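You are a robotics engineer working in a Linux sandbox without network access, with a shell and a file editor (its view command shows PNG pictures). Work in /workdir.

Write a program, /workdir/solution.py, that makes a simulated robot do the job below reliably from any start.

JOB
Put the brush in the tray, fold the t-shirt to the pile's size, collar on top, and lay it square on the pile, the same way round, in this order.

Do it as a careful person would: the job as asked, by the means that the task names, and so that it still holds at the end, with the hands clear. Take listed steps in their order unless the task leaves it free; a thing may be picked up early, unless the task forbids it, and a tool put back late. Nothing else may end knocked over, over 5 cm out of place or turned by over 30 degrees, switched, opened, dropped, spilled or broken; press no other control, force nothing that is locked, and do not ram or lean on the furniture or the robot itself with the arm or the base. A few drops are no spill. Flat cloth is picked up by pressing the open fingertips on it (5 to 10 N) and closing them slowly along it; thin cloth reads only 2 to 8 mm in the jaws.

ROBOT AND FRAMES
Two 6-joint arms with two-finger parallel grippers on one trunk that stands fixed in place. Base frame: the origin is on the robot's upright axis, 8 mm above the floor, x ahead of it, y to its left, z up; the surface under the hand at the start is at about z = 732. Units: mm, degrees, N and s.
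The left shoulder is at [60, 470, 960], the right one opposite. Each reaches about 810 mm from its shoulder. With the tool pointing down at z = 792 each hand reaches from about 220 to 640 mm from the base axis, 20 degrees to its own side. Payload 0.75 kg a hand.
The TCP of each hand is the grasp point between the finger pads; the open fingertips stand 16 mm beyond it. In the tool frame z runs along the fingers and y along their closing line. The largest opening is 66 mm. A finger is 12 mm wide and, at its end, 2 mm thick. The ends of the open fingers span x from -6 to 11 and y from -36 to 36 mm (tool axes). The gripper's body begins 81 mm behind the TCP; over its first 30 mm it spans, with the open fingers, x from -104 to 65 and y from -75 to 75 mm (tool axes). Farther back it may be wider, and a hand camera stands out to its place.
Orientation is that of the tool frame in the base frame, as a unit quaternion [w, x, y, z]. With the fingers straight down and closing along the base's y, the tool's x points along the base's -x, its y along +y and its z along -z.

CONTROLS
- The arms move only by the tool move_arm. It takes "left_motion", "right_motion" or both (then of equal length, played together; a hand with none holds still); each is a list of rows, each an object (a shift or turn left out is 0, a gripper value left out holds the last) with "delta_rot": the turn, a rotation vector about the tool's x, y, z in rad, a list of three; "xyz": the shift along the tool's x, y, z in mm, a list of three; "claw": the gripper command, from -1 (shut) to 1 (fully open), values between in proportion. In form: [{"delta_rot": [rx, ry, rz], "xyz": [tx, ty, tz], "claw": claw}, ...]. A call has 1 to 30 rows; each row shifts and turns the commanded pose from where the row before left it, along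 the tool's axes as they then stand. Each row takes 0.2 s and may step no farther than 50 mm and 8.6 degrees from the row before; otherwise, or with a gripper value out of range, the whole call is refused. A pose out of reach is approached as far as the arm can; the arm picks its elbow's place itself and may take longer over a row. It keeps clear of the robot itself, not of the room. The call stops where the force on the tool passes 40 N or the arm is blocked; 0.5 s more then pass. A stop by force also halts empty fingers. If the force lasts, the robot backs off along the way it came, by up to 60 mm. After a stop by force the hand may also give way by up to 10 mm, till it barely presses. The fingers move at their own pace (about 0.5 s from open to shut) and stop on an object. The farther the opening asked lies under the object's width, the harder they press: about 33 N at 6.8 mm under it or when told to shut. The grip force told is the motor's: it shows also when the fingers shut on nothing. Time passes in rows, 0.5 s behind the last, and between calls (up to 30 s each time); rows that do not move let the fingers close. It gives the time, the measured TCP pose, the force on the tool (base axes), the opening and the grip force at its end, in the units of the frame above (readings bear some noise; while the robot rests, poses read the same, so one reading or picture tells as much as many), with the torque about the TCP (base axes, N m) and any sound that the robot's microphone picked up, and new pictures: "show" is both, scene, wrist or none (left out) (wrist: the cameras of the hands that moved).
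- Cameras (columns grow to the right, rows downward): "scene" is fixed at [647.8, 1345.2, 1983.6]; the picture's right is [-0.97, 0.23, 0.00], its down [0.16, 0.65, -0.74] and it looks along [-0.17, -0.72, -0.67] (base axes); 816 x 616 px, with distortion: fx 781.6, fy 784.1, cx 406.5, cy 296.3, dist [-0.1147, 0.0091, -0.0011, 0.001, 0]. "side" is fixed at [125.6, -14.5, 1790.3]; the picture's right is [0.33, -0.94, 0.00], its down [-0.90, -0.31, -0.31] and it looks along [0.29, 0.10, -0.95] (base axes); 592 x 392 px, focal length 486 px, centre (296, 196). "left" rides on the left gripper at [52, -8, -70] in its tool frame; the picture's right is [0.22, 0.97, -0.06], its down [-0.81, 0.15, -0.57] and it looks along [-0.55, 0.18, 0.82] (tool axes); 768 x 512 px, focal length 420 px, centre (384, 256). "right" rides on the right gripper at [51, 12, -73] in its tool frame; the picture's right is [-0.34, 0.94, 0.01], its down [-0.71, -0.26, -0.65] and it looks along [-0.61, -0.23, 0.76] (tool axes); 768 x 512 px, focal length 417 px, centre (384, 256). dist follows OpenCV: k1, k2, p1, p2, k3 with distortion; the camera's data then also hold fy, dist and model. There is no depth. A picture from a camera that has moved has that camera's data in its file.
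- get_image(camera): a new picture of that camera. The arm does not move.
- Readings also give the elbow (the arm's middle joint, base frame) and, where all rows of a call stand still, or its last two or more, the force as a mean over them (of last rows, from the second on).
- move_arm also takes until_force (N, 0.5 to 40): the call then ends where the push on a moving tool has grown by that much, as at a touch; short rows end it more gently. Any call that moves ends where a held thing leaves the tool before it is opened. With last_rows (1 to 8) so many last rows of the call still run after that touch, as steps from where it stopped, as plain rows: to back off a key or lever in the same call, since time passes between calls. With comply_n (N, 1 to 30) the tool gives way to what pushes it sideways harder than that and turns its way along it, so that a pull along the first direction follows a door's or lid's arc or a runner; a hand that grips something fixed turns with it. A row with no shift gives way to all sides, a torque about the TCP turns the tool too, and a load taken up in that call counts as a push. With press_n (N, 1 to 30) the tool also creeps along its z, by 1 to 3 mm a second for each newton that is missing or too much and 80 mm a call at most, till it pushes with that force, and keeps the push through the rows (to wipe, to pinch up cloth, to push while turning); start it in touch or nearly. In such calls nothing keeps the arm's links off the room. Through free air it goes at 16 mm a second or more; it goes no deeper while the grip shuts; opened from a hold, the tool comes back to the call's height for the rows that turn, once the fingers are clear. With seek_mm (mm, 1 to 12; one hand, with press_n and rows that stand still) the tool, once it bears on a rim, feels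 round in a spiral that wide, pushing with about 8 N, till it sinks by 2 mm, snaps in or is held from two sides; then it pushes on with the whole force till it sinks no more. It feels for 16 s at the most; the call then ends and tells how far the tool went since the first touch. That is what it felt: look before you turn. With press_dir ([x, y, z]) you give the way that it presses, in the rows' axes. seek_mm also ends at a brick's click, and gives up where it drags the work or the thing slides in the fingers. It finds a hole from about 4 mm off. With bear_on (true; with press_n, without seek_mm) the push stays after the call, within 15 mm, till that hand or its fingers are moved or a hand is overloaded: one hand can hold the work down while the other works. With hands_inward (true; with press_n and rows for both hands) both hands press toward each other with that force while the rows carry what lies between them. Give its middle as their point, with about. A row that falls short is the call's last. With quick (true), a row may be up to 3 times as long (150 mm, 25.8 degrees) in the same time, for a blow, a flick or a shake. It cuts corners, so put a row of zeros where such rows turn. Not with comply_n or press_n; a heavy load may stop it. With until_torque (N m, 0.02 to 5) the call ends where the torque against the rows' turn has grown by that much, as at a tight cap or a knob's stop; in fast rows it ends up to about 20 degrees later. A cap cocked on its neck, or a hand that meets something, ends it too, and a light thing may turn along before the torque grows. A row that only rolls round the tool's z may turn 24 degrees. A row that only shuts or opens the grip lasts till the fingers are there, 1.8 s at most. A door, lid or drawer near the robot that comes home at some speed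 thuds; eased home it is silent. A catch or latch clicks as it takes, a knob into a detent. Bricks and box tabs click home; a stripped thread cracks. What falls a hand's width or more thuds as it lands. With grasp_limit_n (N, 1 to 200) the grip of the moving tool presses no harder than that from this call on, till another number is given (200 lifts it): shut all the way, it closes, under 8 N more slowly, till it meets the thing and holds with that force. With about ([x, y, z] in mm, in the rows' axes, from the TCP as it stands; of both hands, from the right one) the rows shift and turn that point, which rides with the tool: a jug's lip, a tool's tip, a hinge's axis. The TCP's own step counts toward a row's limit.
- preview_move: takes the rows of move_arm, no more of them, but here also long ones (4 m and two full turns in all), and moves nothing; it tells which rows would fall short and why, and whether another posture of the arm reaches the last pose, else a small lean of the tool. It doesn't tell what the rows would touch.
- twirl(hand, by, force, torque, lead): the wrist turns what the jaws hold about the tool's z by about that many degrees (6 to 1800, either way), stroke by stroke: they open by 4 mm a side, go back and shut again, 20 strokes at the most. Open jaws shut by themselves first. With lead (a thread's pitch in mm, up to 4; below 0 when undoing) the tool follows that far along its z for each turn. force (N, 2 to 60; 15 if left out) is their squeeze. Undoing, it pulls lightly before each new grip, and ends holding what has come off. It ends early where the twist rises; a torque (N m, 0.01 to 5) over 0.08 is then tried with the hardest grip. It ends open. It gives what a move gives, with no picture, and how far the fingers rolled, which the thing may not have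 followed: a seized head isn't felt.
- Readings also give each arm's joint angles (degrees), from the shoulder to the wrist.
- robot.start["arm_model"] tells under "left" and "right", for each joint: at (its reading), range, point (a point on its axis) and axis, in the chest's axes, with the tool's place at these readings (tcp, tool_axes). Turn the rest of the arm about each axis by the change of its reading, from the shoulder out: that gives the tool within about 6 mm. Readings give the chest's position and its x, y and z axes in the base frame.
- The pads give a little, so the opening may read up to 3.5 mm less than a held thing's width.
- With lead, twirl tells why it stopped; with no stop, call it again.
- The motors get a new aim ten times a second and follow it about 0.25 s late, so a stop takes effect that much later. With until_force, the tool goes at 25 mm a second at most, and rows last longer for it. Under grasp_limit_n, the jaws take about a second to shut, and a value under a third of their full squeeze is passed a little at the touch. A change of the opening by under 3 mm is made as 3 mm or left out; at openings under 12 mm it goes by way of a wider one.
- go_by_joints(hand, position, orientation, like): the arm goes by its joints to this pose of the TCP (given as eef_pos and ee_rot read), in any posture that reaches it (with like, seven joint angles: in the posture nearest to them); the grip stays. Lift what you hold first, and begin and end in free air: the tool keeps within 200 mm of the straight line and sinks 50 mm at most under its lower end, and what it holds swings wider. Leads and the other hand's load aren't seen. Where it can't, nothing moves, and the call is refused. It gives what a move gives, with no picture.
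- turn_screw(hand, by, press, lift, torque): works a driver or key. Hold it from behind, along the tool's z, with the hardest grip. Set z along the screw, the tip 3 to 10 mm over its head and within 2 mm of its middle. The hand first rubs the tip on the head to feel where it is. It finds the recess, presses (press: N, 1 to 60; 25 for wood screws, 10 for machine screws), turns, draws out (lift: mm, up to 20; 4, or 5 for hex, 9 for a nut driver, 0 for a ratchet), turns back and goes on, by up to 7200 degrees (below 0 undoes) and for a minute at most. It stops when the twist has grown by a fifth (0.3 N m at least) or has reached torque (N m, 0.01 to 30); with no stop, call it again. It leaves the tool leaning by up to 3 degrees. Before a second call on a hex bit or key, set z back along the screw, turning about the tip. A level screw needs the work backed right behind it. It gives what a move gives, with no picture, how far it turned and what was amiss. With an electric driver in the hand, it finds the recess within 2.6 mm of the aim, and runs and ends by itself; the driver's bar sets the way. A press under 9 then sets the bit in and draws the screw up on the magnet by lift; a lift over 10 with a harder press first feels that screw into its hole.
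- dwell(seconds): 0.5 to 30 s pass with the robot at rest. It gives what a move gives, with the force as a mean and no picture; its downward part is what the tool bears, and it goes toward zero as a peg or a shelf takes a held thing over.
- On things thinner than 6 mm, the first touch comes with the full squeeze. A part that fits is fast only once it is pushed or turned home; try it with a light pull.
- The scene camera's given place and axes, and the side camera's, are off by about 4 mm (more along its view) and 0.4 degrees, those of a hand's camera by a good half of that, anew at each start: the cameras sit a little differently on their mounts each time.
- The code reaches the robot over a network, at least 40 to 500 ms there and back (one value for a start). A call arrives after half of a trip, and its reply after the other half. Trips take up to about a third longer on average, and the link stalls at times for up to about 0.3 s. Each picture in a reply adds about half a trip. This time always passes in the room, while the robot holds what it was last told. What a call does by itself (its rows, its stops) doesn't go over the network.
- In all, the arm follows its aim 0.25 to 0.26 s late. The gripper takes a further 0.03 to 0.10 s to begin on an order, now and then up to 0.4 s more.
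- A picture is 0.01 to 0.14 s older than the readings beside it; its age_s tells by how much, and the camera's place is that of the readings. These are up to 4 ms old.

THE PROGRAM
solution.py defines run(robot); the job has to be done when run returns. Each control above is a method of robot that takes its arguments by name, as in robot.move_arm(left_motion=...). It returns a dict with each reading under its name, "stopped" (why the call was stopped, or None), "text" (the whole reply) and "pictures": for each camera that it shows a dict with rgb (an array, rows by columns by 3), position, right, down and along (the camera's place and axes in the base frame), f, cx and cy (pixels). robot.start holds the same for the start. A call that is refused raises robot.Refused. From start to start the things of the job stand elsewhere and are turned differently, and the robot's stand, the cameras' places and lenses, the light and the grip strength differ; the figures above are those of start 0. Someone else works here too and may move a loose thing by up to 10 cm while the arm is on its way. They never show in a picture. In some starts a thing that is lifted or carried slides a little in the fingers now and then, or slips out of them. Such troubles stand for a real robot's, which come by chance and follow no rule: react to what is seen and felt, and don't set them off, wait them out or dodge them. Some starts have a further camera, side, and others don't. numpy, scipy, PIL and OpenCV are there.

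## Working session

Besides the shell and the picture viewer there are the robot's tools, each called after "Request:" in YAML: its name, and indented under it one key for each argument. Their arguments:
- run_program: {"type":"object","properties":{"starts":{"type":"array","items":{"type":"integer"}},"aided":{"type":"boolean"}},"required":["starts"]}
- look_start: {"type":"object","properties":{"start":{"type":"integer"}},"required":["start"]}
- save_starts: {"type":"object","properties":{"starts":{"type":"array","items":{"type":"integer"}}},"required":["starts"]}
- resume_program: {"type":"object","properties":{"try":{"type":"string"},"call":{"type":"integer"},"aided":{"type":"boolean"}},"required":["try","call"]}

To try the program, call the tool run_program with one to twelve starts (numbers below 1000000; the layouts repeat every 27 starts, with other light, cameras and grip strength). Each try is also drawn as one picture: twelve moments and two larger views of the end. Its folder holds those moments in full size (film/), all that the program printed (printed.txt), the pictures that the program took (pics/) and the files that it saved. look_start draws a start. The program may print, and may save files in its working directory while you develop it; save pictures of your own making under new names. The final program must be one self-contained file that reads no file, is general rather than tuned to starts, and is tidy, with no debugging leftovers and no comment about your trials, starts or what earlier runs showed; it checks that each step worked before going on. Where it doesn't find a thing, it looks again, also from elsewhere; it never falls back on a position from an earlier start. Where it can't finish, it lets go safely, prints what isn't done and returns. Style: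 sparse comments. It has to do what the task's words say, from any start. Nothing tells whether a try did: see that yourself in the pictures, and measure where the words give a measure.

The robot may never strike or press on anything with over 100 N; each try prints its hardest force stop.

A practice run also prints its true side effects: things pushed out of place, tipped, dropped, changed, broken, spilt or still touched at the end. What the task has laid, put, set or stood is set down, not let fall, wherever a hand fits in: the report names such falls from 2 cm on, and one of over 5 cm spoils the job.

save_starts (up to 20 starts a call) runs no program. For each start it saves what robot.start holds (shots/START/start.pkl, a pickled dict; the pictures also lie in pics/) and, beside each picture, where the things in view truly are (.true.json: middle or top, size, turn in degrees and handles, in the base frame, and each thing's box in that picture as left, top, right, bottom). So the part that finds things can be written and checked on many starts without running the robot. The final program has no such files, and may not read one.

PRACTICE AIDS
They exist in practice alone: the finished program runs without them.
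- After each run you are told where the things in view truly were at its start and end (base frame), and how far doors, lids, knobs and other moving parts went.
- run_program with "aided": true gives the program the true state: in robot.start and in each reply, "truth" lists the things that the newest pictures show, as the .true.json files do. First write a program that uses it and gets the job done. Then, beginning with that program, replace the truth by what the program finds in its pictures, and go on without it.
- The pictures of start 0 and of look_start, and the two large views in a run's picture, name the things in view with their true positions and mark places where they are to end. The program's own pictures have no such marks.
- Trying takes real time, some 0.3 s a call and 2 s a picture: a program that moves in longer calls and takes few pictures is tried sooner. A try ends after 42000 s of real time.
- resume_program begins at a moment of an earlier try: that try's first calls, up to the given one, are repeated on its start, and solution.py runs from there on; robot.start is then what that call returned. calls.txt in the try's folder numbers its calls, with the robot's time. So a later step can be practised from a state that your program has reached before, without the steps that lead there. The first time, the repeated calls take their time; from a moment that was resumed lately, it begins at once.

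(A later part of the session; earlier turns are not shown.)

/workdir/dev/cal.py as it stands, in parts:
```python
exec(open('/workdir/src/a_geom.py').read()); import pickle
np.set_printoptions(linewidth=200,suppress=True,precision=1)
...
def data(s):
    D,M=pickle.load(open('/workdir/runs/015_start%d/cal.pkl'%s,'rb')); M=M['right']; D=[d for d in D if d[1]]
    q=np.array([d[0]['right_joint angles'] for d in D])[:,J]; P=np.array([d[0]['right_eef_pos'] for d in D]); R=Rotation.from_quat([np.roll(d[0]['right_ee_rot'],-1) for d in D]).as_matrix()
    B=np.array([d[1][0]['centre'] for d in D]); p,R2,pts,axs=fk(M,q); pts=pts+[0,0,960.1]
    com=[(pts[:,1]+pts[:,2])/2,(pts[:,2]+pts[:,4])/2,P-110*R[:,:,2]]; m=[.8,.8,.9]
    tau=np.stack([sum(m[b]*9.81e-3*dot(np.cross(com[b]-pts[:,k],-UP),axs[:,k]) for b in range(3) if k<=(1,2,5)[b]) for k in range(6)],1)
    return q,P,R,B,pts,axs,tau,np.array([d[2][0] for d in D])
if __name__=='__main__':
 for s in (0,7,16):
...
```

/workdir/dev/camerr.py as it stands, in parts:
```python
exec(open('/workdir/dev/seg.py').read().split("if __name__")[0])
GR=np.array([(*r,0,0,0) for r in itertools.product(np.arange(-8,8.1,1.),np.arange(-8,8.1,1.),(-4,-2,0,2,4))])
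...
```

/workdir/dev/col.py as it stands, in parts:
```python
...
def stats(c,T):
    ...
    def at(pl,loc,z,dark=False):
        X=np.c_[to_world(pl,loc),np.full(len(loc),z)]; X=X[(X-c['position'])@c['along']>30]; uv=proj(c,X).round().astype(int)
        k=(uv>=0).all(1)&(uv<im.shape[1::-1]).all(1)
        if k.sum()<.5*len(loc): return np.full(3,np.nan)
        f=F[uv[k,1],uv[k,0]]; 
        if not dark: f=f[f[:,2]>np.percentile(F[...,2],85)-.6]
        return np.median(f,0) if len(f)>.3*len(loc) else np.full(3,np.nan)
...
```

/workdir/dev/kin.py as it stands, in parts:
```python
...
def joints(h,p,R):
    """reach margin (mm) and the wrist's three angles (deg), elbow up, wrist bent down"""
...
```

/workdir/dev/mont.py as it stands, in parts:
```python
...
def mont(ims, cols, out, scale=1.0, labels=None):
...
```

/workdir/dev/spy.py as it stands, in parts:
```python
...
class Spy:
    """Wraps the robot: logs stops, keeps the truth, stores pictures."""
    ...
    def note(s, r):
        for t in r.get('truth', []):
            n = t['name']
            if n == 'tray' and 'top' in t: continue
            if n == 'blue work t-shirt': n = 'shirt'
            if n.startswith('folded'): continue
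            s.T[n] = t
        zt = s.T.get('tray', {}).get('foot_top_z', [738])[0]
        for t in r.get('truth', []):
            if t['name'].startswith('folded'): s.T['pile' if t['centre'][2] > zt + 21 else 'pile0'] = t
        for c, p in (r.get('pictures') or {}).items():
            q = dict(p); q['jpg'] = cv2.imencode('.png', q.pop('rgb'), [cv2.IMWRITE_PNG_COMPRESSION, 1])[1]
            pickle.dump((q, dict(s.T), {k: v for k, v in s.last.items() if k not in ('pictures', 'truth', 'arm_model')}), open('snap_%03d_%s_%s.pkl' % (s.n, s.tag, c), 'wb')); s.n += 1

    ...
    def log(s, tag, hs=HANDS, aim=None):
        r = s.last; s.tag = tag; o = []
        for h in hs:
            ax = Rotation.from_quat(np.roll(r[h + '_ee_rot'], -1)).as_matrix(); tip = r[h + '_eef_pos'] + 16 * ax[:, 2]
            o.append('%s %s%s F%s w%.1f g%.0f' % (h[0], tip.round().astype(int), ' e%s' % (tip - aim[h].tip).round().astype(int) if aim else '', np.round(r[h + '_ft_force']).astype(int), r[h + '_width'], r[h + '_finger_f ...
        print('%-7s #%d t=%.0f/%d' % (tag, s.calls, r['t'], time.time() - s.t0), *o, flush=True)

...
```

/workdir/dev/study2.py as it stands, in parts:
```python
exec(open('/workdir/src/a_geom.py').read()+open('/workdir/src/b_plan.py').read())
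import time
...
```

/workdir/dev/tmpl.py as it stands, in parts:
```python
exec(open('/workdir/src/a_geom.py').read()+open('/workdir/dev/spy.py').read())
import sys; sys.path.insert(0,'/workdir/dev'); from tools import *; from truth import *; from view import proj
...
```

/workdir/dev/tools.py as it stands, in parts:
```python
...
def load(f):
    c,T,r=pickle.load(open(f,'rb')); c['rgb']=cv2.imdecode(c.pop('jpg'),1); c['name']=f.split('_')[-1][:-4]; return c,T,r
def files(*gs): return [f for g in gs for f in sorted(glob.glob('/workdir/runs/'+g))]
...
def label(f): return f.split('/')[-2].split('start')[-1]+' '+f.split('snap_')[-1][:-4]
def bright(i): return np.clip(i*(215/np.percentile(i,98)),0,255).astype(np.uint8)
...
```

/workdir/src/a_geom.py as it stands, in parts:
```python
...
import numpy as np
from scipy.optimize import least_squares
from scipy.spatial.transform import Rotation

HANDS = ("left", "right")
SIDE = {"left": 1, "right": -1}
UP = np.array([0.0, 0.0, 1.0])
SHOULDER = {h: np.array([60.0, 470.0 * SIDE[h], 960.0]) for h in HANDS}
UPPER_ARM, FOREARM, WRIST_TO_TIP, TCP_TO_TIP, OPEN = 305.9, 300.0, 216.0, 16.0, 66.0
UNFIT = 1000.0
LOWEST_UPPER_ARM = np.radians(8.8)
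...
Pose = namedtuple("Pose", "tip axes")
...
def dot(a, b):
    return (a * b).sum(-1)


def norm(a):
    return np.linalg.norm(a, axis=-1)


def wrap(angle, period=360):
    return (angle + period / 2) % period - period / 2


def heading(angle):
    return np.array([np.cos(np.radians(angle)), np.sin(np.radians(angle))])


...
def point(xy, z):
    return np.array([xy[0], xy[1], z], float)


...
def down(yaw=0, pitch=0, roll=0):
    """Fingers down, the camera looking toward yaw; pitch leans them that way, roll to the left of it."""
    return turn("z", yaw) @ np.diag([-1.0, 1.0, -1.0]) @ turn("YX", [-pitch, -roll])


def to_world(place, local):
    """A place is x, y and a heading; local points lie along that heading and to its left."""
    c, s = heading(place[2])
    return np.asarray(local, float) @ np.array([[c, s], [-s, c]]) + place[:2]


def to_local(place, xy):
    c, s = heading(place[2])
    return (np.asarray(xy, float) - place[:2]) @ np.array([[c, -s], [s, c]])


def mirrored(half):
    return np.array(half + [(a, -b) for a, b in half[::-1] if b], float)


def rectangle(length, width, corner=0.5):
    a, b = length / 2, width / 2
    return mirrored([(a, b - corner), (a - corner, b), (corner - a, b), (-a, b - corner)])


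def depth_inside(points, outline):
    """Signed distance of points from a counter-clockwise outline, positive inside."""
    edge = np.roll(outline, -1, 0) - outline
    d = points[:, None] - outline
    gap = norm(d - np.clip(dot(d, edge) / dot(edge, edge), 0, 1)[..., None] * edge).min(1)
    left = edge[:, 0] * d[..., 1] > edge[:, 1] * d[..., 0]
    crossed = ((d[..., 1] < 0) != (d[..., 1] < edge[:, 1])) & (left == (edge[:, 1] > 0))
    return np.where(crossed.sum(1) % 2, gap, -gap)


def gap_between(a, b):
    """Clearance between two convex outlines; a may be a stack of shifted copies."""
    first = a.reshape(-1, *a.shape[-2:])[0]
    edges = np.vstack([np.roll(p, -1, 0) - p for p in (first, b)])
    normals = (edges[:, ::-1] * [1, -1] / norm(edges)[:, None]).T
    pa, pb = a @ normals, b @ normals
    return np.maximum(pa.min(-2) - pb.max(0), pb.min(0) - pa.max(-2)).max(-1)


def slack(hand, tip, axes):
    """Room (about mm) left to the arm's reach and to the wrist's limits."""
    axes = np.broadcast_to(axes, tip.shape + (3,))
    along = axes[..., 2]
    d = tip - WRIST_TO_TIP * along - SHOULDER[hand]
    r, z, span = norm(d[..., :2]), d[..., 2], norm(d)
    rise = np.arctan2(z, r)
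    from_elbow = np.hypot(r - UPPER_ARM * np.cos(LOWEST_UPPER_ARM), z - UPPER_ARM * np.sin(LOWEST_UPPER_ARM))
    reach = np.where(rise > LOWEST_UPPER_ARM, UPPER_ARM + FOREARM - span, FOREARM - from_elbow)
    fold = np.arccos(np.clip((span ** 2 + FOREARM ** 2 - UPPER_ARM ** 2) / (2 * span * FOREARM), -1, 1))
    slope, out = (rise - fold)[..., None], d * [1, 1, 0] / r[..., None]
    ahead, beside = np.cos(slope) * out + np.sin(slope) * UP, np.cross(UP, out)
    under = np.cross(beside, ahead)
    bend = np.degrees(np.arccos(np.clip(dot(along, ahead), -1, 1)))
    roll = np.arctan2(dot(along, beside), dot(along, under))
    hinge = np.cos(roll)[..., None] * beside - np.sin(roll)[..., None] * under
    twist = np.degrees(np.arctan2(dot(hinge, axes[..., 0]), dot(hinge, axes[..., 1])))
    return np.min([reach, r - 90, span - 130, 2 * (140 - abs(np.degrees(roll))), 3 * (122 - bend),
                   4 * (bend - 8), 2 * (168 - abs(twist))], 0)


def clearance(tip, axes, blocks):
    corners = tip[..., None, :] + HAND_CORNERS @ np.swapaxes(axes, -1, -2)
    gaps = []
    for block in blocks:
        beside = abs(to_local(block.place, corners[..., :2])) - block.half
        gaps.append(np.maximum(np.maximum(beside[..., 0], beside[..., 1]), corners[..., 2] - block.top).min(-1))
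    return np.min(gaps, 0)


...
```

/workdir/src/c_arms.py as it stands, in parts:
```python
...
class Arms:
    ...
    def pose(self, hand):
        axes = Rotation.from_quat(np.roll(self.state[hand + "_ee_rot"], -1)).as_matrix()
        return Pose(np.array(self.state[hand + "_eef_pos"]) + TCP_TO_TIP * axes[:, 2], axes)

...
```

```bash
cd /workdir
python3 - <<'EOF'
s=open('src/a_geom.py').read()
a=s.index('def depth_inside'); b=s.index('def gap_between')
s=s[:a]+'''def nearest_on(outline, points):
    """For each point: how deep it lies inside a counter-clockwise outline, the nearest spot and its inward normal."""
    edge = np.roll(outline, -1, 0) - outline
    d = points[:, None] - outline
    offsets = d - np.clip(dot(d, edge) / dot(edge, edge), 0, 1)[..., None] * edge
    offset = offsets[np.arange(len(points)), dot(offsets, offsets).argmin(1)]
    left = edge[:, 0] * d[..., 1] > edge[:, 1] * d[..., 0]
    crossed = ((d[..., 1] < 0) != (d[..., 1] < edge[:, 1])) & (left == (edge[:, 1] > 0))
    depth = np.where(crossed.sum(1) % 2, 1, -1) * (norm(offset) + 1e-9)
    return depth, points - offset, offset / depth[:, None]


'''+s[b:]
a=s.index('def slack'); b=s.index('def clearance')
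s=s[:a]+'''def linkage(hand, tip, axes):
    """A point and the axis of each joint, elbow up, for these poses."""
    along, shoulder = np.broadcast_to(axes[..., 2], tip.shape), SHOULDER[hand]
    wrist = tip - WRIST_TO_TIP * along
    d = wrist - shoulder
    r, span = norm(d[..., :2]), norm(d)
    fold = np.arccos(np.clip((span ** 2 + FOREARM ** 2 - UPPER_ARM ** 2) / (2 * span * FOREARM), -1, 1))
    slope, out = (np.arctan2(d[..., 2], r) - fold)[..., None], d * [1, 1, 0] / r[..., None]
    ahead, beside = np.cos(slope) * out + np.sin(slope) * UP, np.cross(UP, out)
    hinge = np.cross(ahead, along) + 1e-9 * beside
    return ((shoulder, shoulder, wrist - FOREARM * ahead, wrist, wrist, wrist),
            (UP, beside, beside, ahead, hinge / norm(hinge)[..., None], along))


def misread(joints, errors):
    """Turn and shift from where a hand is read to where it is, given six joint offsets and the base's shift."""
    turns = Rotation.from_rotvec(np.array(joints[1]) * errors[:6, None], degrees=True).as_matrix()
    swing, shift = np.eye(3), errors[6:]
    for pivot, step in zip(joints[0], turns):
        swing, shift = swing @ step, shift + swing @ (pivot - step @ pivot)
    return swing, shift


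def slack(hand, tip, axes):
    """Room (about mm) left to the arm's reach and to the wrist's limits."""
    pivots, (_, beside, _, ahead, hinge, along) = linkage(hand, tip, axes)
    d = pivots[-1] - pivots[0]
    r, z, span = norm(d[..., :2]), d[..., 2], norm(d)
    from_elbow = np.hypot(r - UPPER_ARM * np.cos(LOWEST_UPPER_ARM), z - UPPER_ARM * np.sin(LOWEST_UPPER_ARM))
    reach = np.where(np.arctan2(z, r) > LOWEST_UPPER_ARM, UPPER_ARM + FOREARM - span, FOREARM - from_elbow)
    roll, bend, twist = np.degrees(np.arccos(np.clip([dot(hinge, beside), dot(along, ahead),
                                                      dot(hinge, axes[..., 1])], -1, 1)))
    return np.min([reach, r - 90, span - 130, 2 * (140 - roll), 3 * (122 - bend), 4 * (bend - 8), 2 * (166 - twist)], 0)


'''+s[b:]
s=s.replace("from scipy.optimize import least_squares\n","")
open('src/a_geom.py','w').write(s)
EOF
cat > src/d_eyes.py <<'EOF'


# ---------------------------------------------------------------- seeing

HIDDEN, TABLE, CLOTH, WOOD, GREY, OTHER = range(6)
CELL = 5.0
FLOOR_PLAN = np.stack(np.meshgrid(np.arange(50, 1000, CELL), np.arange(-950, 700, CELL), indexing="ij"), -1)
FINGER = np.array([[x, y, 3] for x in (-8, 13) for y in (-3, 6)] + [[x, y, -60] for x in (-28, 28) for y in (-2, 45)])

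# Nominal outlines (mm, a collar toward +x) and the heights of foot and rim. The fit may stretch an outline
# along and across, raise its rim, taper it, and shift and turn its foot, each by about as much as give says.
Shape = namedtuple("Shape", "name label ground outline heights give")
SHIRT = Shape("t-shirt", CLOTH, (TABLE,), mirrored([(146, 0), (151, 50), (162, 69), (139, 112), (139, 214), (94, 214),
                                                    (20, 324), (-95, 251), (-82, 215), (-141, 215)]),
              (1, 6), (0.02, 0.02, 1, 0, 0, 0, 0))
PILE = Shape("pile", CLOTH, (TABLE,), mirrored([(131, 0), (136, 48), (146, 62), (131, 78), (120, 112), (-141, 108)]),
             (3, 37), (0.03, 0.03, 3, 0.02, 10, 10, 3))
BRUSH = Shape("brush", WOOD, (TABLE, CLOTH, GREY), rectangle(125, 42, 3), (22, 34), (0.06, 0.06, 2, 0, 0, 0, 0))
TRAY = Shape("tray", GREY, (TABLE, CLOTH), rectangle(171, 85, 5), (2, 23), (0.06, 0.06, 2, 0, 0, 0, 0))


def grown(mask, size):
    return cv2.dilate(mask.astype(np.uint8), cv2.getStructuringElement(cv2.MORPH_ELLIPSE, (size, size))) > 0


def opened(mask, size):
    return grown(~grown(~mask, size), size)


def filled(cells, size):
    return cv2.fillPoly(np.zeros(size, np.uint8), [np.round(cells[:, ::-1] * 8).astype(np.int32)], 1, shift=3) > 0


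def commonest(samples):
    counts, bounds = np.histogram(samples[:, 0], 100, (-1, 1))
    peak = bounds[np.convolve(counts, [1, 2, 3, 2, 1], "same").argmax()] + 0.01
    return np.median(samples[abs(samples[:, 0] - peak) < 0.06], 0)


class Belief:
    """A Gaussian estimate of named groups of unknowns."""

    def __init__(self):
        self.mean, self.cov, self.slots = np.zeros(0), np.zeros((0, 0)), {}

    def __getitem__(self, name):
        return self.mean[self.slots[name]]

    def assume(self, name, mean, doubt):
        """Starts the leading unknowns of a group afresh."""
        if name not in self.slots:
            self.slots[name] = len(self.mean) + np.arange(len(mean))
            self.mean, self.cov = np.pad(self.mean, (0, len(mean))), np.pad(self.cov, (0, len(mean)))
        slots = self.slots[name][:len(mean)]
        self.cov[slots], self.cov[:, slots] = 0, 0
        self.mean[slots], self.cov[slots, slots] = mean, np.square(doubt)

    def learn(self, rounds):
        """Gauss-Newton steps; each round lists terms (groups, function of them giving misfits in sigmas)."""
        prior, cov = self.mean, self.cov
        for terms in rounds:
            weight, pull = np.zeros_like(cov), np.zeros_like(prior)
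            for names, misfit in terms:
                slots = np.concatenate([self.slots[n] for n in names])
                cuts = np.cumsum([len(self.slots[n]) for n in names])[:-1]
                free = cov[slots, slots] > 0
                errors = misfit(*np.split(self.mean[slots], cuts))
                slopes = np.array([misfit(*np.split(self.mean[slots] + nudge, cuts)) - errors
                                   for nudge in 1e-4 * np.eye(len(slots))[free]]) / 1e-4
                weight[np.ix_(slots[free], slots[free])] += slopes @ slopes.T
                pull[slots[free]] -= slopes @ errors
            self.cov = np.linalg.solve(np.eye(len(cov)) + cov @ weight, cov)
            self.mean = prior + self.cov @ (pull + weight @ (self.mean - prior))


class View:
    """A picture, with its pixels sorted by colour, and the camera that took it."""

    def __init__(self, belief, name, picture, pose=None, width=OPEN):
        self.belief, self.name = belief, name
        self.groups = (name,) if pose is None else (name, name + " arm")
        self.joints = None if pose is None else linkage(name, *pose)
        self.position = np.array(picture["position"], float)
        self.axes = np.stack([picture[k] for k in ("right", "down", "along")], 1)
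        self.focal = np.array([picture["f"], picture.get("fy") or picture["f"]])
        self.centre = np.array([picture["cx"], picture["cy"]]) - 0.5
        self.dist = np.zeros(5) if picture.get("dist") is None else np.array(picture["dist"], float)
        red, green, blue = np.log(cv2.split(cv2.GaussianBlur(picture["rgb"].astype(np.float32), (0, 0), 1.0) + 3))
        self.colours = np.dstack([blue - red, green - (red + blue) / 2, (red + green + blue) / 3])
        self.fingers = np.zeros(red.shape, np.uint8)
        for side in () if pose is None else (-1, 1):
            finger = pose.tip + (FINGER + (0, width / 2, 0)) * (1, side, 1) @ pose.axes.T
            pixels = self.pixels((finger - self.position) @ self.axes)
            cv2.fillConvexPoly(self.fingers, cv2.convexHull(pixels.astype(np.int32)), 1)
        self.labels = None

    def camera(self, mount, arm=None):
        position = self.position + self.axes @ mount[3:]
        axes = self.axes @ Rotation.from_rotvec(mount[:3], degrees=True).as_matrix()
        swing, shift = (np.eye(3), 0) if arm is None else misread(self.joints, arm)
        return swing @ position + shift, swing @ axes

    def believed(self):
        return self.camera(*(self.belief[g] for g in self.groups))

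    def pixels(self, d):
        x, y = np.moveaxis(d[..., :2] / np.maximum(d[..., 2:], 1), -1, 0)
        k1, k2, p1, p2, k3 = self.dist
        r = np.minimum(x * x + y * y, 1)
        scale = 1 + r * (k1 + r * (k2 + r * k3)) + np.clip(2 * (p1 * y + p2 * x), -0.1, 0.1)
        return np.stack([x * scale + p2 * r, y * scale + p1 * r], -1) * self.focal + self.centre

    def from_above(self, image, z):
        """The image laid out on the floor plan, as if all in it were at height z."""
        position, axes = self.believed()
        pixels = self.pixels((FLOOR_PLAN - position[:2]) @ axes[:2] + (z - position[2]) * axes[2])
        return cv2.remap(image, pixels.clip(-9, 9999).astype(np.float32), None, cv2.INTER_NEAREST)

    def bright_colours(self, z):
        in_front = (abs(FLOOR_PLAN - (480, -60)) < (250, 520)).all(-1)
        colours = self.from_above(self.colours, z)[in_front]
        return colours[(colours[:, 2] > np.percentile(self.colours[..., 2], 90) - 0.8) & (abs(colours[:, 1]) < 0.22)]

    def classify(self, table, cloth):
        blue = (self.colours[..., 0] - table[0]) / (cloth[0] - table[0])
        green = self.colours[..., 1] - table[1] - blue.clip(0, 1) * (cloth[1] - table[1])
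        light = self.colours[..., 2] - table[2]
        plain = abs(green) < 0.13
        self.labels = np.select(
            [(blue < -0.38) & (light > -1.0) & (abs(green) < 0.3), plain & (blue < 0.26) & (light > -0.8),
             plain & (blue > 0.76) & (light > -0.9), self.fingers > 0, plain & (light < 0)],
            [WOOD, TABLE, CLOTH, HIDDEN, GREY], OTHER).astype(np.uint8)

    def edges(self, shape):
        """Pairs of lines of sight: on the border of a shape's colour, and a pixel farther in."""
        inner, outer = (cv2.distanceTransform((~opened(mask, 3)).astype(np.uint8), cv2.DIST_L2, 3)
                        for mask in (self.labels == shape.label, np.isin(self.labels, shape.ground)))
        inside = inner < outer
        edge = grown(inside, 3) & grown(~inside, 3) & (inner < 4) & (outer < 4) & grown(opened(inside, 9), 5)
        blurred = cv2.GaussianBlur(inside.astype(np.float32), (0, 0), 2.5)
        inward = np.stack([cv2.Sobel(blurred, -1, *order)[edge] for order in ((1, 0), (0, 1))], -1)
        pixels = np.argwhere(edge)[:, ::-1]
        if not len(pixels):
            return np.zeros((2, 0, 3))
        flat = (np.stack([pixels, pixels + inward]) - self.centre) / self.focal
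        flat = cv2.undistortPoints(flat.reshape(-1, 1, 2), np.eye(3), self.dist).reshape(2, -1, 2)
        return np.dstack([flat, np.ones(flat.shape[:2])])


def hits(camera, rays, z):
    position, rays = camera[0], rays @ camera[1].T
    return position[:2] + rays[..., :2] * ((z - position[2]) / np.minimum(rays[..., 2], -0.05))[..., None]


def on_shape(shape, values, table, camera, rays, level):
    """Where lines of sight pass a thing, in its outline's coordinates; level runs from its foot (0) to its rim (1)."""
    z = table + shape.heights[0] + level * (shape.heights[1] + values[5] - shape.heights[0])
    local = to_local(values, hits(camera, rays, z))
    local = np.where(np.less(level, 0.5)[..., None], to_local(values[7:], local), local) / values[3:5]
    return local * (1 - values[6] * local[..., :1] / 140 * (0, 1))


class Scene:
    """What is known of the table, the things on it, and the errors of the arms and cameras."""

    def __init__(self):
        self.belief, self.palettes = Belief(), {}
        self.belief.assume("table", [TABLE_HEIGHT], [10])
        for name in ("scene", "side"):
            self.belief.assume(name, np.zeros(6), [0.3, 0.3, 0.3, 3, 3, 6])
        for h in HANDS:
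            self.belief.assume(h, np.zeros(6), [0.2, 0.2, 0.2, 1.5, 1.5, 3])
            self.belief.assume(h + " arm", np.zeros(9), [3, 2, 2, 5, 2, 4, 4, 4, 3])
            tips = [SHOULDER[h] + point(r * heading(-SIDE[h] * a), -200) for r in (380, 560) for a in (10, 50)]
            self.belief.learn([[self.nearly_true(h, Pose(tip, down())) for tip in tips]])

    @staticmethod
    def nearly_true(hand, pose):
        def misfit(errors):
            swing, shift = misread(linkage(hand, *pose), errors)
            return (swing @ pose.tip + shift - pose.tip) / 6
        return (hand + " arm",), misfit

    @property
    def table(self):
        return self.belief["table"][0]

    def place(self, shape):
        return self.belief[shape.name][:3]

    def outline(self, shape):
        return to_world(self.place(shape), shape.outline * self.belief[shape.name][3:5])

    def size(self, shape):
        return np.ptp(shape.outline, axis=0) * self.belief[shape.name][3:5]

    def top(self, shape):
        return self.table + shape.heights[1] + self.belief[shape.name][5] + 3

    def learn_colours(self, views):
        """Each camera's colours of the table and the cloth: the commonest warm one and the commonest blue one."""
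        for name in {v.name for v in views}:
            colours = np.vstack([v.bright_colours(self.table) for v in views if v.name == name])
            warm = colours[colours[:, 0] < 0.03]
            table = commonest(warm) if len(warm) > 100 else np.array([-0.25, 0.03, 4.9])
            blue = colours[colours[:, 0] > table[0] + 0.42]
            self.palettes[name] = table, commonest(blue) if len(blue) > 100 else table + (0.6, -0.05, 0)
        for view in views:
            view.classify(*self.palettes[view.name])

    def search(self, shape, views, near=None, within=150, angles=range(-90, 90, 10), besides=()):
        """The best score (1 is perfect) and place for a shape in the views seen from above."""
        labels = np.array([v.from_above(v.labels, self.table + 0.8 * shape.heights[1]) for v in views])
        yes, no = (labels == shape.label).sum(0), (np.isin(labels, (TABLE, CLOTH)) & (labels != shape.label)).sum(0)
        evidence = ((yes - no) / np.maximum(yes + no, 1)).astype(np.float32)
        for other in besides:
            evidence[filled((self.outline(other) - FLOOR_PLAN[0, 0]) / CELL, evidence.shape)] = -1
        allowed = True if near is None else norm(FLOOR_PLAN - near[:2]) < within
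        radius = int(norm(shape.outline).max() / CELL) + 6
        best = (-1, None)
        for angle in angles:
            body = filled(to_world(np.array([0, 0, angle]), shape.outline) / CELL + radius, (2 * radius + 1,) * 2)
            ring = grown(body, 9) & ~body
            inside, around = (cv2.filter2D(evidence, -1, k / k.sum(), borderType=cv2.BORDER_CONSTANT) for k in (body, ring))
            scores = np.minimum(inside, (inside - around) / 2) * allowed
            best = max(best, (scores.max(), np.append(FLOOR_PLAN.reshape(-1, 2)[scores.argmax()], angle)), key=lambda b: b[0])
        return best

    def edge_term(self, shape, view, rays, gate):
        """Matches a view's edges to a thing's outline, about one for every 8 mm, and gives their misfit."""
        values, camera, levels = self.belief[shape.name], view.believed(), np.linspace(0, 1, 4)
        passing = on_shape(shape, values, self.table, camera, rays[:, :, None], levels)
        _, keep = np.unique(np.round(passing[0, :, -1] / 10) @ (1, 1000), return_index=True)
        keep = keep[norm(passing[0, keep, -1]) < norm(shape.outline).max() + 2 * gate + 40]
        rays, (spots, inner) = rays[0, keep], passing[:, keep].reshape(2, -1, 2)
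        depth, spot, normal = nearest_on(shape.outline, spots)
        level = depth.reshape(-1, 4).argmax(1)
        pick = 4 * np.arange(len(level)) + level
        inward = (inner - spots)[pick]
        steepness = -(rays @ camera[1][2]) / norm(rays)
        good = (abs(depth[pick]) < 2 * gate) & (steepness > 0.3) & (dot(inward, normal[pick]) > 0.7 * norm(inward))
        rays, level, pick = rays[good], levels[level[good]], pick[good]
        grain = (camera[0][2] - self.table) / steepness[good] ** 2 / view.focal[0]
        sigma = np.hypot(3 + 40 * shape.give[3], 2 * grain) * np.hypot(1, 2 * depth[pick] / gate) * max(1, gate / 12)

        def misfit(values, table, *errors):
            return dot(on_shape(shape, values, table, view.camera(*errors), rays, level) - spot[pick], normal[pick]) / sigma
        misfit.depth = depth[pick]
        return (shape.name, "table", *view.groups), misfit

    def refine(self, shape, views, gates=(14, 8, 5, 4)):
        edges = [(view, view.edges(shape)) for view in views]
        self.belief.learn([self.edge_term(shape, *edge, gate) for edge in edges] for gate in gates)

    def find(self, shape, views, gates=(14, 8, 5, 4), **where):
        score, place = self.search(shape, views, **where)
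        self.score = score
        if score < 0.55:
            return False
        if shape.name not in self.belief.slots:
            self.belief.assume(shape.name, [0, 0, 0, 1, 1, 0, 0, 0, 0, 0], [0, 0, 0, *shape.give])
        self.belief.assume(shape.name, place, [20, 20, 10])
        self.refine(shape, views, gates)
        return True
EOF
sed -i 's/^UNFIT = 1000.0/TABLE_HEIGHT = 736.0\nUNFIT = 1000.0/' src/a_geom.py
cat > dev/seg.py <<'EOF'
exec(open('/workdir/src/a_geom.py').read()+open('/workdir/src/b_plan.py').read()+open('/workdir/src/d_eyes.py').read()+open('/workdir/dev/spy.py').read())
import sys; sys.path.insert(0,'/workdir/dev'); from tools import *; from truth import *
PAL=np.array([[60,0,60],[150,200,200],[255,120,0],[0,100,255],[90,90,90],[0,160,0]],np.uint8)
def hpose(r,h):
    ax=Rotation.from_quat(np.roll(r[h+'_ee_rot'],-1)).as_matrix(); return Pose(r[h+'_eef_pos']+16*ax[:,2],ax)
def mk(W,c,r,n): return View(W.belief,n,c,hpose(r,n),r[n+'_width']) if n in HANDS else View(W.belief,n,c)
def views(W,run,pat='*'):
    V=[]
    for f in files(run+'/snap_'+pat):
        c,T,r=load(f); v=mk(W,c,r,c['name']); v.T=T; v.tag=label(f); v.rgb=c['rgb']; v.r=r; V.append(v)
    return V
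def report(W,T):
    S=Spy.__new__(Spy); S.T=T; o=['zt %.1f'%(W.table-T['tray']['foot_top_z'][0])]
    for sh,n in ((SHIRT,'shirt'),(PILE,'pile'),(BRUSH,'brush'),(TRAY,'tray')):
        if n in T and sh.name in W.belief.slots:
            p=S.place(n)+[0,0,90*(n=='tray')]; e=W.place(sh)-p; e[2]=wrap(e[2],180 if n in('brush','tray') else 360)
            o.append('%s %s %s'%(n[0],e,(W.size(sh)-(sorted(T[n]['size'][:2])[::-1] if n in('brush','tray') else 0)).round().astype(int)))
        elif n in T: o.append(n+' MISSING')
    return ' '.join(o)
if __name__=='__main__':
  for run in files('013*','014*'):
   for noside in (0,1):
    W=Scene(); V=[v for v in views(W,run.split('/')[-1])[:14] if not(noside and v.name=='side')]; t=time.time(); W.learn_colours(V)
    sc=[]
    W.find(SHIRT,V,(50,35,25,16,10,6,4,4),angles=range(0,360,6)); sc.append(W.score)
    W.find(PILE,V,angles=range(0,360,8),besides=[SHIRT]); sc.append(W.score)
    for sh in (BRUSH,TRAY): W.find(sh,V); sc.append(W.score)
    print(run[-7:],report(W,V[-1].T),(np.array(sc)*100).astype(int),'%.1fs'%(time.time()-t))
    if not noside: print('      R',W.belief['right arm'],'L',W.belief['left arm'],'pile',W.belief['pile'][5:])
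  print(np.sqrt(np.diag(W.belief.cov))[W.belief.slots['right arm']])
EOF
python3 dev/seg.py
```

```text
_start0 zt 4.0 s [-2.4 -0.8  0.1] [308 656] p [-3.6 -0.6  0.1] [289 222] b [-2.7 -1.2 -0.2] [-1  0] t [-2.1 -1.9 -0.2] [ 1 -1] [76 76 78 78] 2.2s
      R [ 0.3  0.4 -0.1 -1.3 -0.6  2.5 -1.5  0.   1.2] L [-0.1  0.3 -0.5  0.1  2.   0.7  3.2 -0.2  0.5] pile [ 1.8 -0.   0.9 -8.3 -2. ]
_start0 zt 4.9 s [-3.7 -1.2  0. ] [308 657] p [ -10.4   -1.5 -178.9] [290 220] b [-3.3 -1.3  0.2] [-3 -1] t [-2.5 -1.5 -0.4] [ 1 -1] [74 71 75 79] 2.1s
_start9 zt 3.5 s [-4.4 -0.8  0.3] [305 655] p [-5.2 -1.4  0.4] [289 223] b [-3.5 -0.9 -0. ] [0 1] t [-3.1 -6.2 -0.7] [ 6 -2] [88 84 60 78] 2.1s
      R [ 0.8 -0.5  0.4 -2.2  0.5 -1.4  0.7 -0.7 -1.1] L [ 0.2  0.3 -0.2 -0.7  1.4  2.2  3.2  0.8  0.6] pile [ 0.3 -0.   8.8 -8.2 -1.4]
_start9 zt 6.8 s [-6.3 -0.5  0.3] [305 655] p [-6.6 -0.7  0.6] [288 223] brush MISSING t [-4.3 -5.9 -0.7] [ 6 -2] [85 84 54 82] 1.7s
start16 zt 1.9 s [-1.5  1.4  0.1] [307 654] p [-3.8  1.3  0.7] [288 222] b [-1.9  1.2 -0.1] [-1  1] t [-0.7 -1.7 -0.3] [5 0] [73 89 82 70] 2.0s
      R [-1.  -0.1 -0.3  3.   0.7  2.2  0.3 -0.2 -0.8] L [-1.7  1.  -0.9  4.6 -0.2  0.4 -1.5  1.8  2.5] pile [ 0.8  0.   6.4 -7.5 -2.5]
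start16 zt 2.2 s [-2.3  1.2  0.2] [308 654] p [-3.2  1.9  0.9] [287 222] b [-2.7  1.3 -0. ] [-1  1] t [-0.6 -3.2 -0.3] [ 7 -1] [69 85 78 66] 1.9s
start24 zt 0.8 s [-2.5  2.6  0.1] [306 656] p [-3.   2.1  0.8] [289 223] b [-2.5  2.7  0.2] [1 0] t [-1.9  1.  -0.1] [1 0] [76 80 80 81] 1.9s
      R [-0.7  0.5 -0.8  3.1  2.4 -2.8  4.7 -2.   0.4] L [-1.5 -0.1  0.7  3.6 -0.3 -1.1  2.   2.2  1.2] pile [ 0.6  0.   5.4 -8.3 -1.7]
start24 zt 1.6 s [-2.9  2.9  0.2] [306 657] p [-1.7  2.6  1.1] [288 223] b [-3.4  3.6  0.3] [ 0 -1] t [-2.1  1.1 -0.2] [1 0] [67 78 77 77] 1.8s
start28 zt 0.3 s [-1.   0.4 -0. ] [308 656] p [-2.9  0.7  0.5] [293 225] b [-0.3 -0.4 -0.3] [-1 -1] t [-1.1 -0.9  0.3] [5 1] [80 86 77 79] 2.3s
      R [-0.3  0.4 -0.1 -0.1  0.8 -0.1  1.9  1.6  1.5] L [ 0.4  0.   0.1 -2.2 -0.8 -0.7 -1.4  3.2  0.1] pile [-0.7  0.   4.8 -8.8 -2.4]
start28 zt 1.0 s [-2.1  0.4 -0.1] [308 657] p [-3.1  1.1  0.6] [293 224] b [-0.7 -0.4 -0.3] [-1 -1] t [-1.  -0.9  0.3] [ 4 -1] [79 82 76 79] 2.2s
start35 zt 3.9 s [-1.5  1.5  0.2] [307 655] p [ -10.8    1.9 -179.2] [287 221] b [-1.3  2.1  0.4] [-2 -1] t [ 483.3 -824.8  -15.9] [-28  -3] [84 84 76 59] 2.1s
      R [-0.   0.1 -0.3  0.9  0.8 -0.7  1.9 -1.4 -1. ] L [ 0.4 -0.4  0.4 -1.7 -1.   1.7 -0.1  2.8 -0.8] pile [ 1.  -0.  -3.3  8.1 -3. ]
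start35 zt 4.6 s [-1.9  1.8  0.3] [308 657] p [-1.5  2.   0.1] [287 223] b [-1.6  1.9  0.4] [-1 -2] t [ 484.1 -825.2  -15.9] [-28  -3] [79 85 75 58] 1.8s
_start4 zt 4.4 s [-1.4  0.3  0.1] [308 655] p [ -11.2    2.2 -179.1] [292 222] b [-2.1  1.9  0.3] [ 4 -1] t [-0.5 -0.7  0. ] [2 0] [72 81 60 77] 1.9s
      R [ 0.6  0.6 -0.3 -1.4 -1.6 -4.3 -3.8 -1.3  0.9] L [-0.9  0.6 -0.1  1.6 -1.6 -1.4 -1.3  1.4  3. ] pile [ 1.6 -0.  -5.9  8.2 -2.2]
_start4 zt 4.2 s [-2.1  0.4  0.2] [308 655] p [  -9.     3.7 -178.8] [288 219] b [-2.4  3.5  0.4] [ 6 -1] t [-1.3 -1.2 -0.1] [ 3 -1] [64 77 60 88] 1.9s
_start7 zt -0.6 s [-1.5 -1.3  0. ] [307 657] p [-3.7 -0.4  0.7] [293 226] b [-1.6 -2.   0.1] [0 1] t [-0.8 -2.2 -0.4] [2 1] [83 76 84 75] 2.1s
      R [-2.2  0.6 -1.4  7.2  0.9 -3.1 -2.6 -3.7 -0.3] L [-0.3  0.8 -0.3  0.8  2.1  1.3  6.1 -0.4  2. ] pile [-0.6  0.   4.9 -7.4 -2.7]
_start7 zt -0.9 s [-0.6 -2.1  0.1] [309 658] p [-2.1 -1.6  0.6] [293 226] b [-0.5 -2.6  0.2] [-2 -1] t [-0.3 -2.5 -0.4] [2 1] [79 70 81 77] 1.9s
[0.3 0.5 0.6 0.2 0.4 0.3 2.6 2.3 2.6]
```

```bash
cd /workdir && python3 - <<'EOF'
s=open('src/d_eyes.py').read()
a=s.index("        for other in besides:"); b=s.index("    def edge_term")
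s=s[:a]+'''        for other in besides:
            evidence[covered(self.outline(other))] = 0
        allowed = True if near is None else norm(FLOOR_PLAN - near[:2]) < within
        radius = int(norm(shape.outline).max() / CELL) + 6
        window = CELL * np.mgrid[-radius:radius + 1, -radius:radius + 1].reshape(2, -1).T
        depth = nearest_on(shape.outline, window)[0].reshape(2 * radius + 1, -1)
        found = []
        for angle in angles:
            turned = cv2.warpAffine(depth, cv2.getRotationMatrix2D((radius, radius), angle, 1), depth.shape, borderValue=-99)
            inside, around = (cv2.filter2D(evidence, -1, part / part.sum(), borderType=cv2.BORDER_CONSTANT)
                              for part in (turned > 5, abs(turned + 16) < 10))
            scores = np.minimum(inside, (inside - around) / 2) * allowed
            found.append((scores.max(), *FLOOR_PLAN.reshape(-1, 2)[scores.argmax()], angle))
        return max(found)[0], np.array(max(found)[1:])

'''+s[b:]
a=s.index("def filled"); b=s.index("def commonest")
s=s[:a]+'''def covered(outline):
    cells = np.round((outline - FLOOR_PLAN[0, 0]) / CELL).astype(np.int32)
    return cv2.fillPoly(np.zeros(FLOOR_PLAN.shape[:2], np.uint8), [cells[:, ::-1].copy()], 1) > 0


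def room_map(blocked):
    """A function giving the distance of points from the blocked cells of the floor plan."""
    room = CELL * cv2.distanceTransform((~blocked).astype(np.uint8), cv2.DIST_L2, 5)

    def at(xy):
        cells = np.round((xy - FLOOR_PLAN[0, 0]) / CELL).astype(int).clip(0, np.array(room.shape) - 1)
        return room[cells[..., 0], cells[..., 1]]
    return at


'''+s[b:]
a=s.index("    def refine")
s=s[:a]+'''    def refine(self, shape, views, gates=(14, 8, 5, 4)):
        """Fits all unknowns to the shape's edges in these views; gives about how many of them agree."""
        edges = [(view, view.edges(shape)) for view in views]
        self.belief.learn([self.edge_term(shape, *edge, gate)[:2] for edge in edges] for gate in gates)
        return sum(np.exp(-(self.edge_term(shape, *edge, 4)[2] / 2.5) ** 2).sum() for edge in edges)

    def suppose(self, shape, place):
        if shape.name not in self.belief.slots:
            self.belief.assume(shape.name, [0, 0, 0, 1, 1, 0, 0, 0, 0, 0], [0, 0, 0, *shape.give])
        self.belief.assume(shape.name, place, [20, 20, 10])

    def find(self, shape, views, gates=(14, 8, 5, 4), turns=(0,), **where):
        """Searches for a shape and fits it; of several turns, keeps the one that its edges bear out."""
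        score, place = self.search(shape, views, **where)
        self.score = score
        if score < 0.58:
            return False
        self.suppose(shape, place)
        belief, fits = self.belief, []
        mean, cov = belief.mean, belief.cov
        for angle in turns:
            belief.mean, belief.cov = mean.copy(), cov.copy()
            self.suppose(shape, place + (0, 0, angle))
            fits.append((self.refine(shape, views, gates), belief.mean, belief.cov))
        self.fits = [round(f[0]) for f in fits]
        _, belief.mean, belief.cov = max(fits, key=lambda fit: fit[0])
        return True

    def seen_clear(self, views):
        """The cells of the floor plan that some view shows as table, cloth or brush."""
        return np.any([opened(np.isin(v.from_above(v.labels, self.table), (TABLE, CLOTH, WOOD)), 3) for v in views], 0)
'''
s=s.replace("        misfit.depth = depth[pick]\n","").replace('*view.groups), misfit\n','*view.groups), misfit, depth[pick]\n')
s=s.replace('BRUSH = Shape(','''FOLDED = Shape("folded t-shirt", CLOTH, (TABLE,), mirrored([(146, 0), (151, 50), (162, 69), (139, 114), (-141, 114)]),
               (2, 12), (0.04, 0.1, 4, 0.05, 0, 0, 0))
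BRUSH = Shape(''')
open('src/d_eyes.py','w').write(s)
s=open('dev/seg.py').read()
s=s.replace("angles=range(0,360,8),besides=[SHIRT]); sc.append(W.score)","angles=range(-90,90,8),turns=(0,180),besides=[SHIRT]); sc.append(W.score); ff=W.fits").replace("'%.1fs'%(time.time()-t))","ff)").replace("    if not noside: print","    if 0: print")
s=s.replace("   for noside in (0,1):","   for noside in (1,):")
open('dev/seg.py','w').write(s)
EOF
python3 dev/seg.py; python3 - <<'EOF'
exec(open('/workdir/dev/seg.py').read().split("if __name__")[0])
W=Scene(); V=views(W,'014_start35'); W.learn_colours(V); v=V[8]; t,c=W.palettes['left']
W2=Scene(); V2=views(W2,'014_start28'); W2.learn_colours(V2)
ims=[]
for v,W in ((V[8],W),(V2[8],W2)):
    t,c=W.palettes['left']; b=(v.colours[...,0]-t[0])/(c[0]-t[0]); l=v.colours[...,2]-t[2]
    ims+=[bright(v.rgb[...,::-1]),cv2.applyColorMap((b*255).clip(0,255).astype(np.uint8),2),cv2.applyColorMap((-l*128).clip(0,255).astype(np.uint8),2)]
mont(ims,3,'/tmp/a.png',.5)
EOF
```

```text
_start0 zt 4.3 s [-3.  -1.3 -0. ] [309 657] p [-3.4 -0.8  0.3] [287 221] b [-2.7 -2.1 -0.1] [-3 -1] t [-1.7 -1.6 -0.4] [ 1 -1] [85 82 87 93] [264, 207]
_start9 zt 4.3 s [-5.3 -0.9  0.3] [305 656] p [-5.1 -2.1  0.6] [289 223] b [-3.9 -1.2 -0. ] [0 1] t [-3.8 -5.9 -0.7] [ 6 -2] [92 91 95 91] [165, 125]
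start16 zt 2.3 s [-2.2  1.2  0.2] [308 654] p [-3.1  2.   0.9] [287 222] b [-2.7  1.4 -0.1] [-1  1] t [-0.5 -3.1 -0.3] [ 7 -1] [77 89 91 74] [200, 149]
start24 zt 1.5 s [-2.8  2.9  0.2] [307 657] p [-1.6  2.6  1.1] [288 223] b [-3.3  3.7  0.2] [ 0 -1] t [-2.1  1.2 -0.2] [1 0] [76 87 93 95] [172, 151]
start28 zt 1.1 s [-2.   0.4 -0.1] [308 657] p [-3.3  1.1  0.5] [292 224] b [-0.6 -0.5 -0.3] [-1 -1] t [-0.8 -1.2  0.2] [ 4 -2] [89 91 91 86] [199, 155]
start35 zt 4.6 s [-1.9  1.8  0.3] [308 657] p [-1.5  2.3  0.2] [288 223] b [-1.6  1.9  0.5] [-2 -2] t [ 483.4 -825.1  -15.9] [-28  -4] [89 92 97 70] [137, 121]
_start4 zt 4.4 s [-1.7  0.1  0.2] [308 655] p [-2.   2.2  1.1] [287 220] b [-2.   2.8  0.4] [ 6 -1] t [-0.9 -1.3 -0.1] [ 3 -1] [77 88 90 90] [241, 191]
_start7 zt -0.9 s [-0.8 -2.1  0.1] [309 658] p [-2.1 -1.5  0.7] [293 226] b [-0.4 -2.   0.1] [-2 -1] t [-0.5 -2.5 -0.4] [2 1] [85 82 93 92] [255, 204]
[0.3 0.5 0.6 0.2 0.4 0.3 2.6 2.3 2.6]
```

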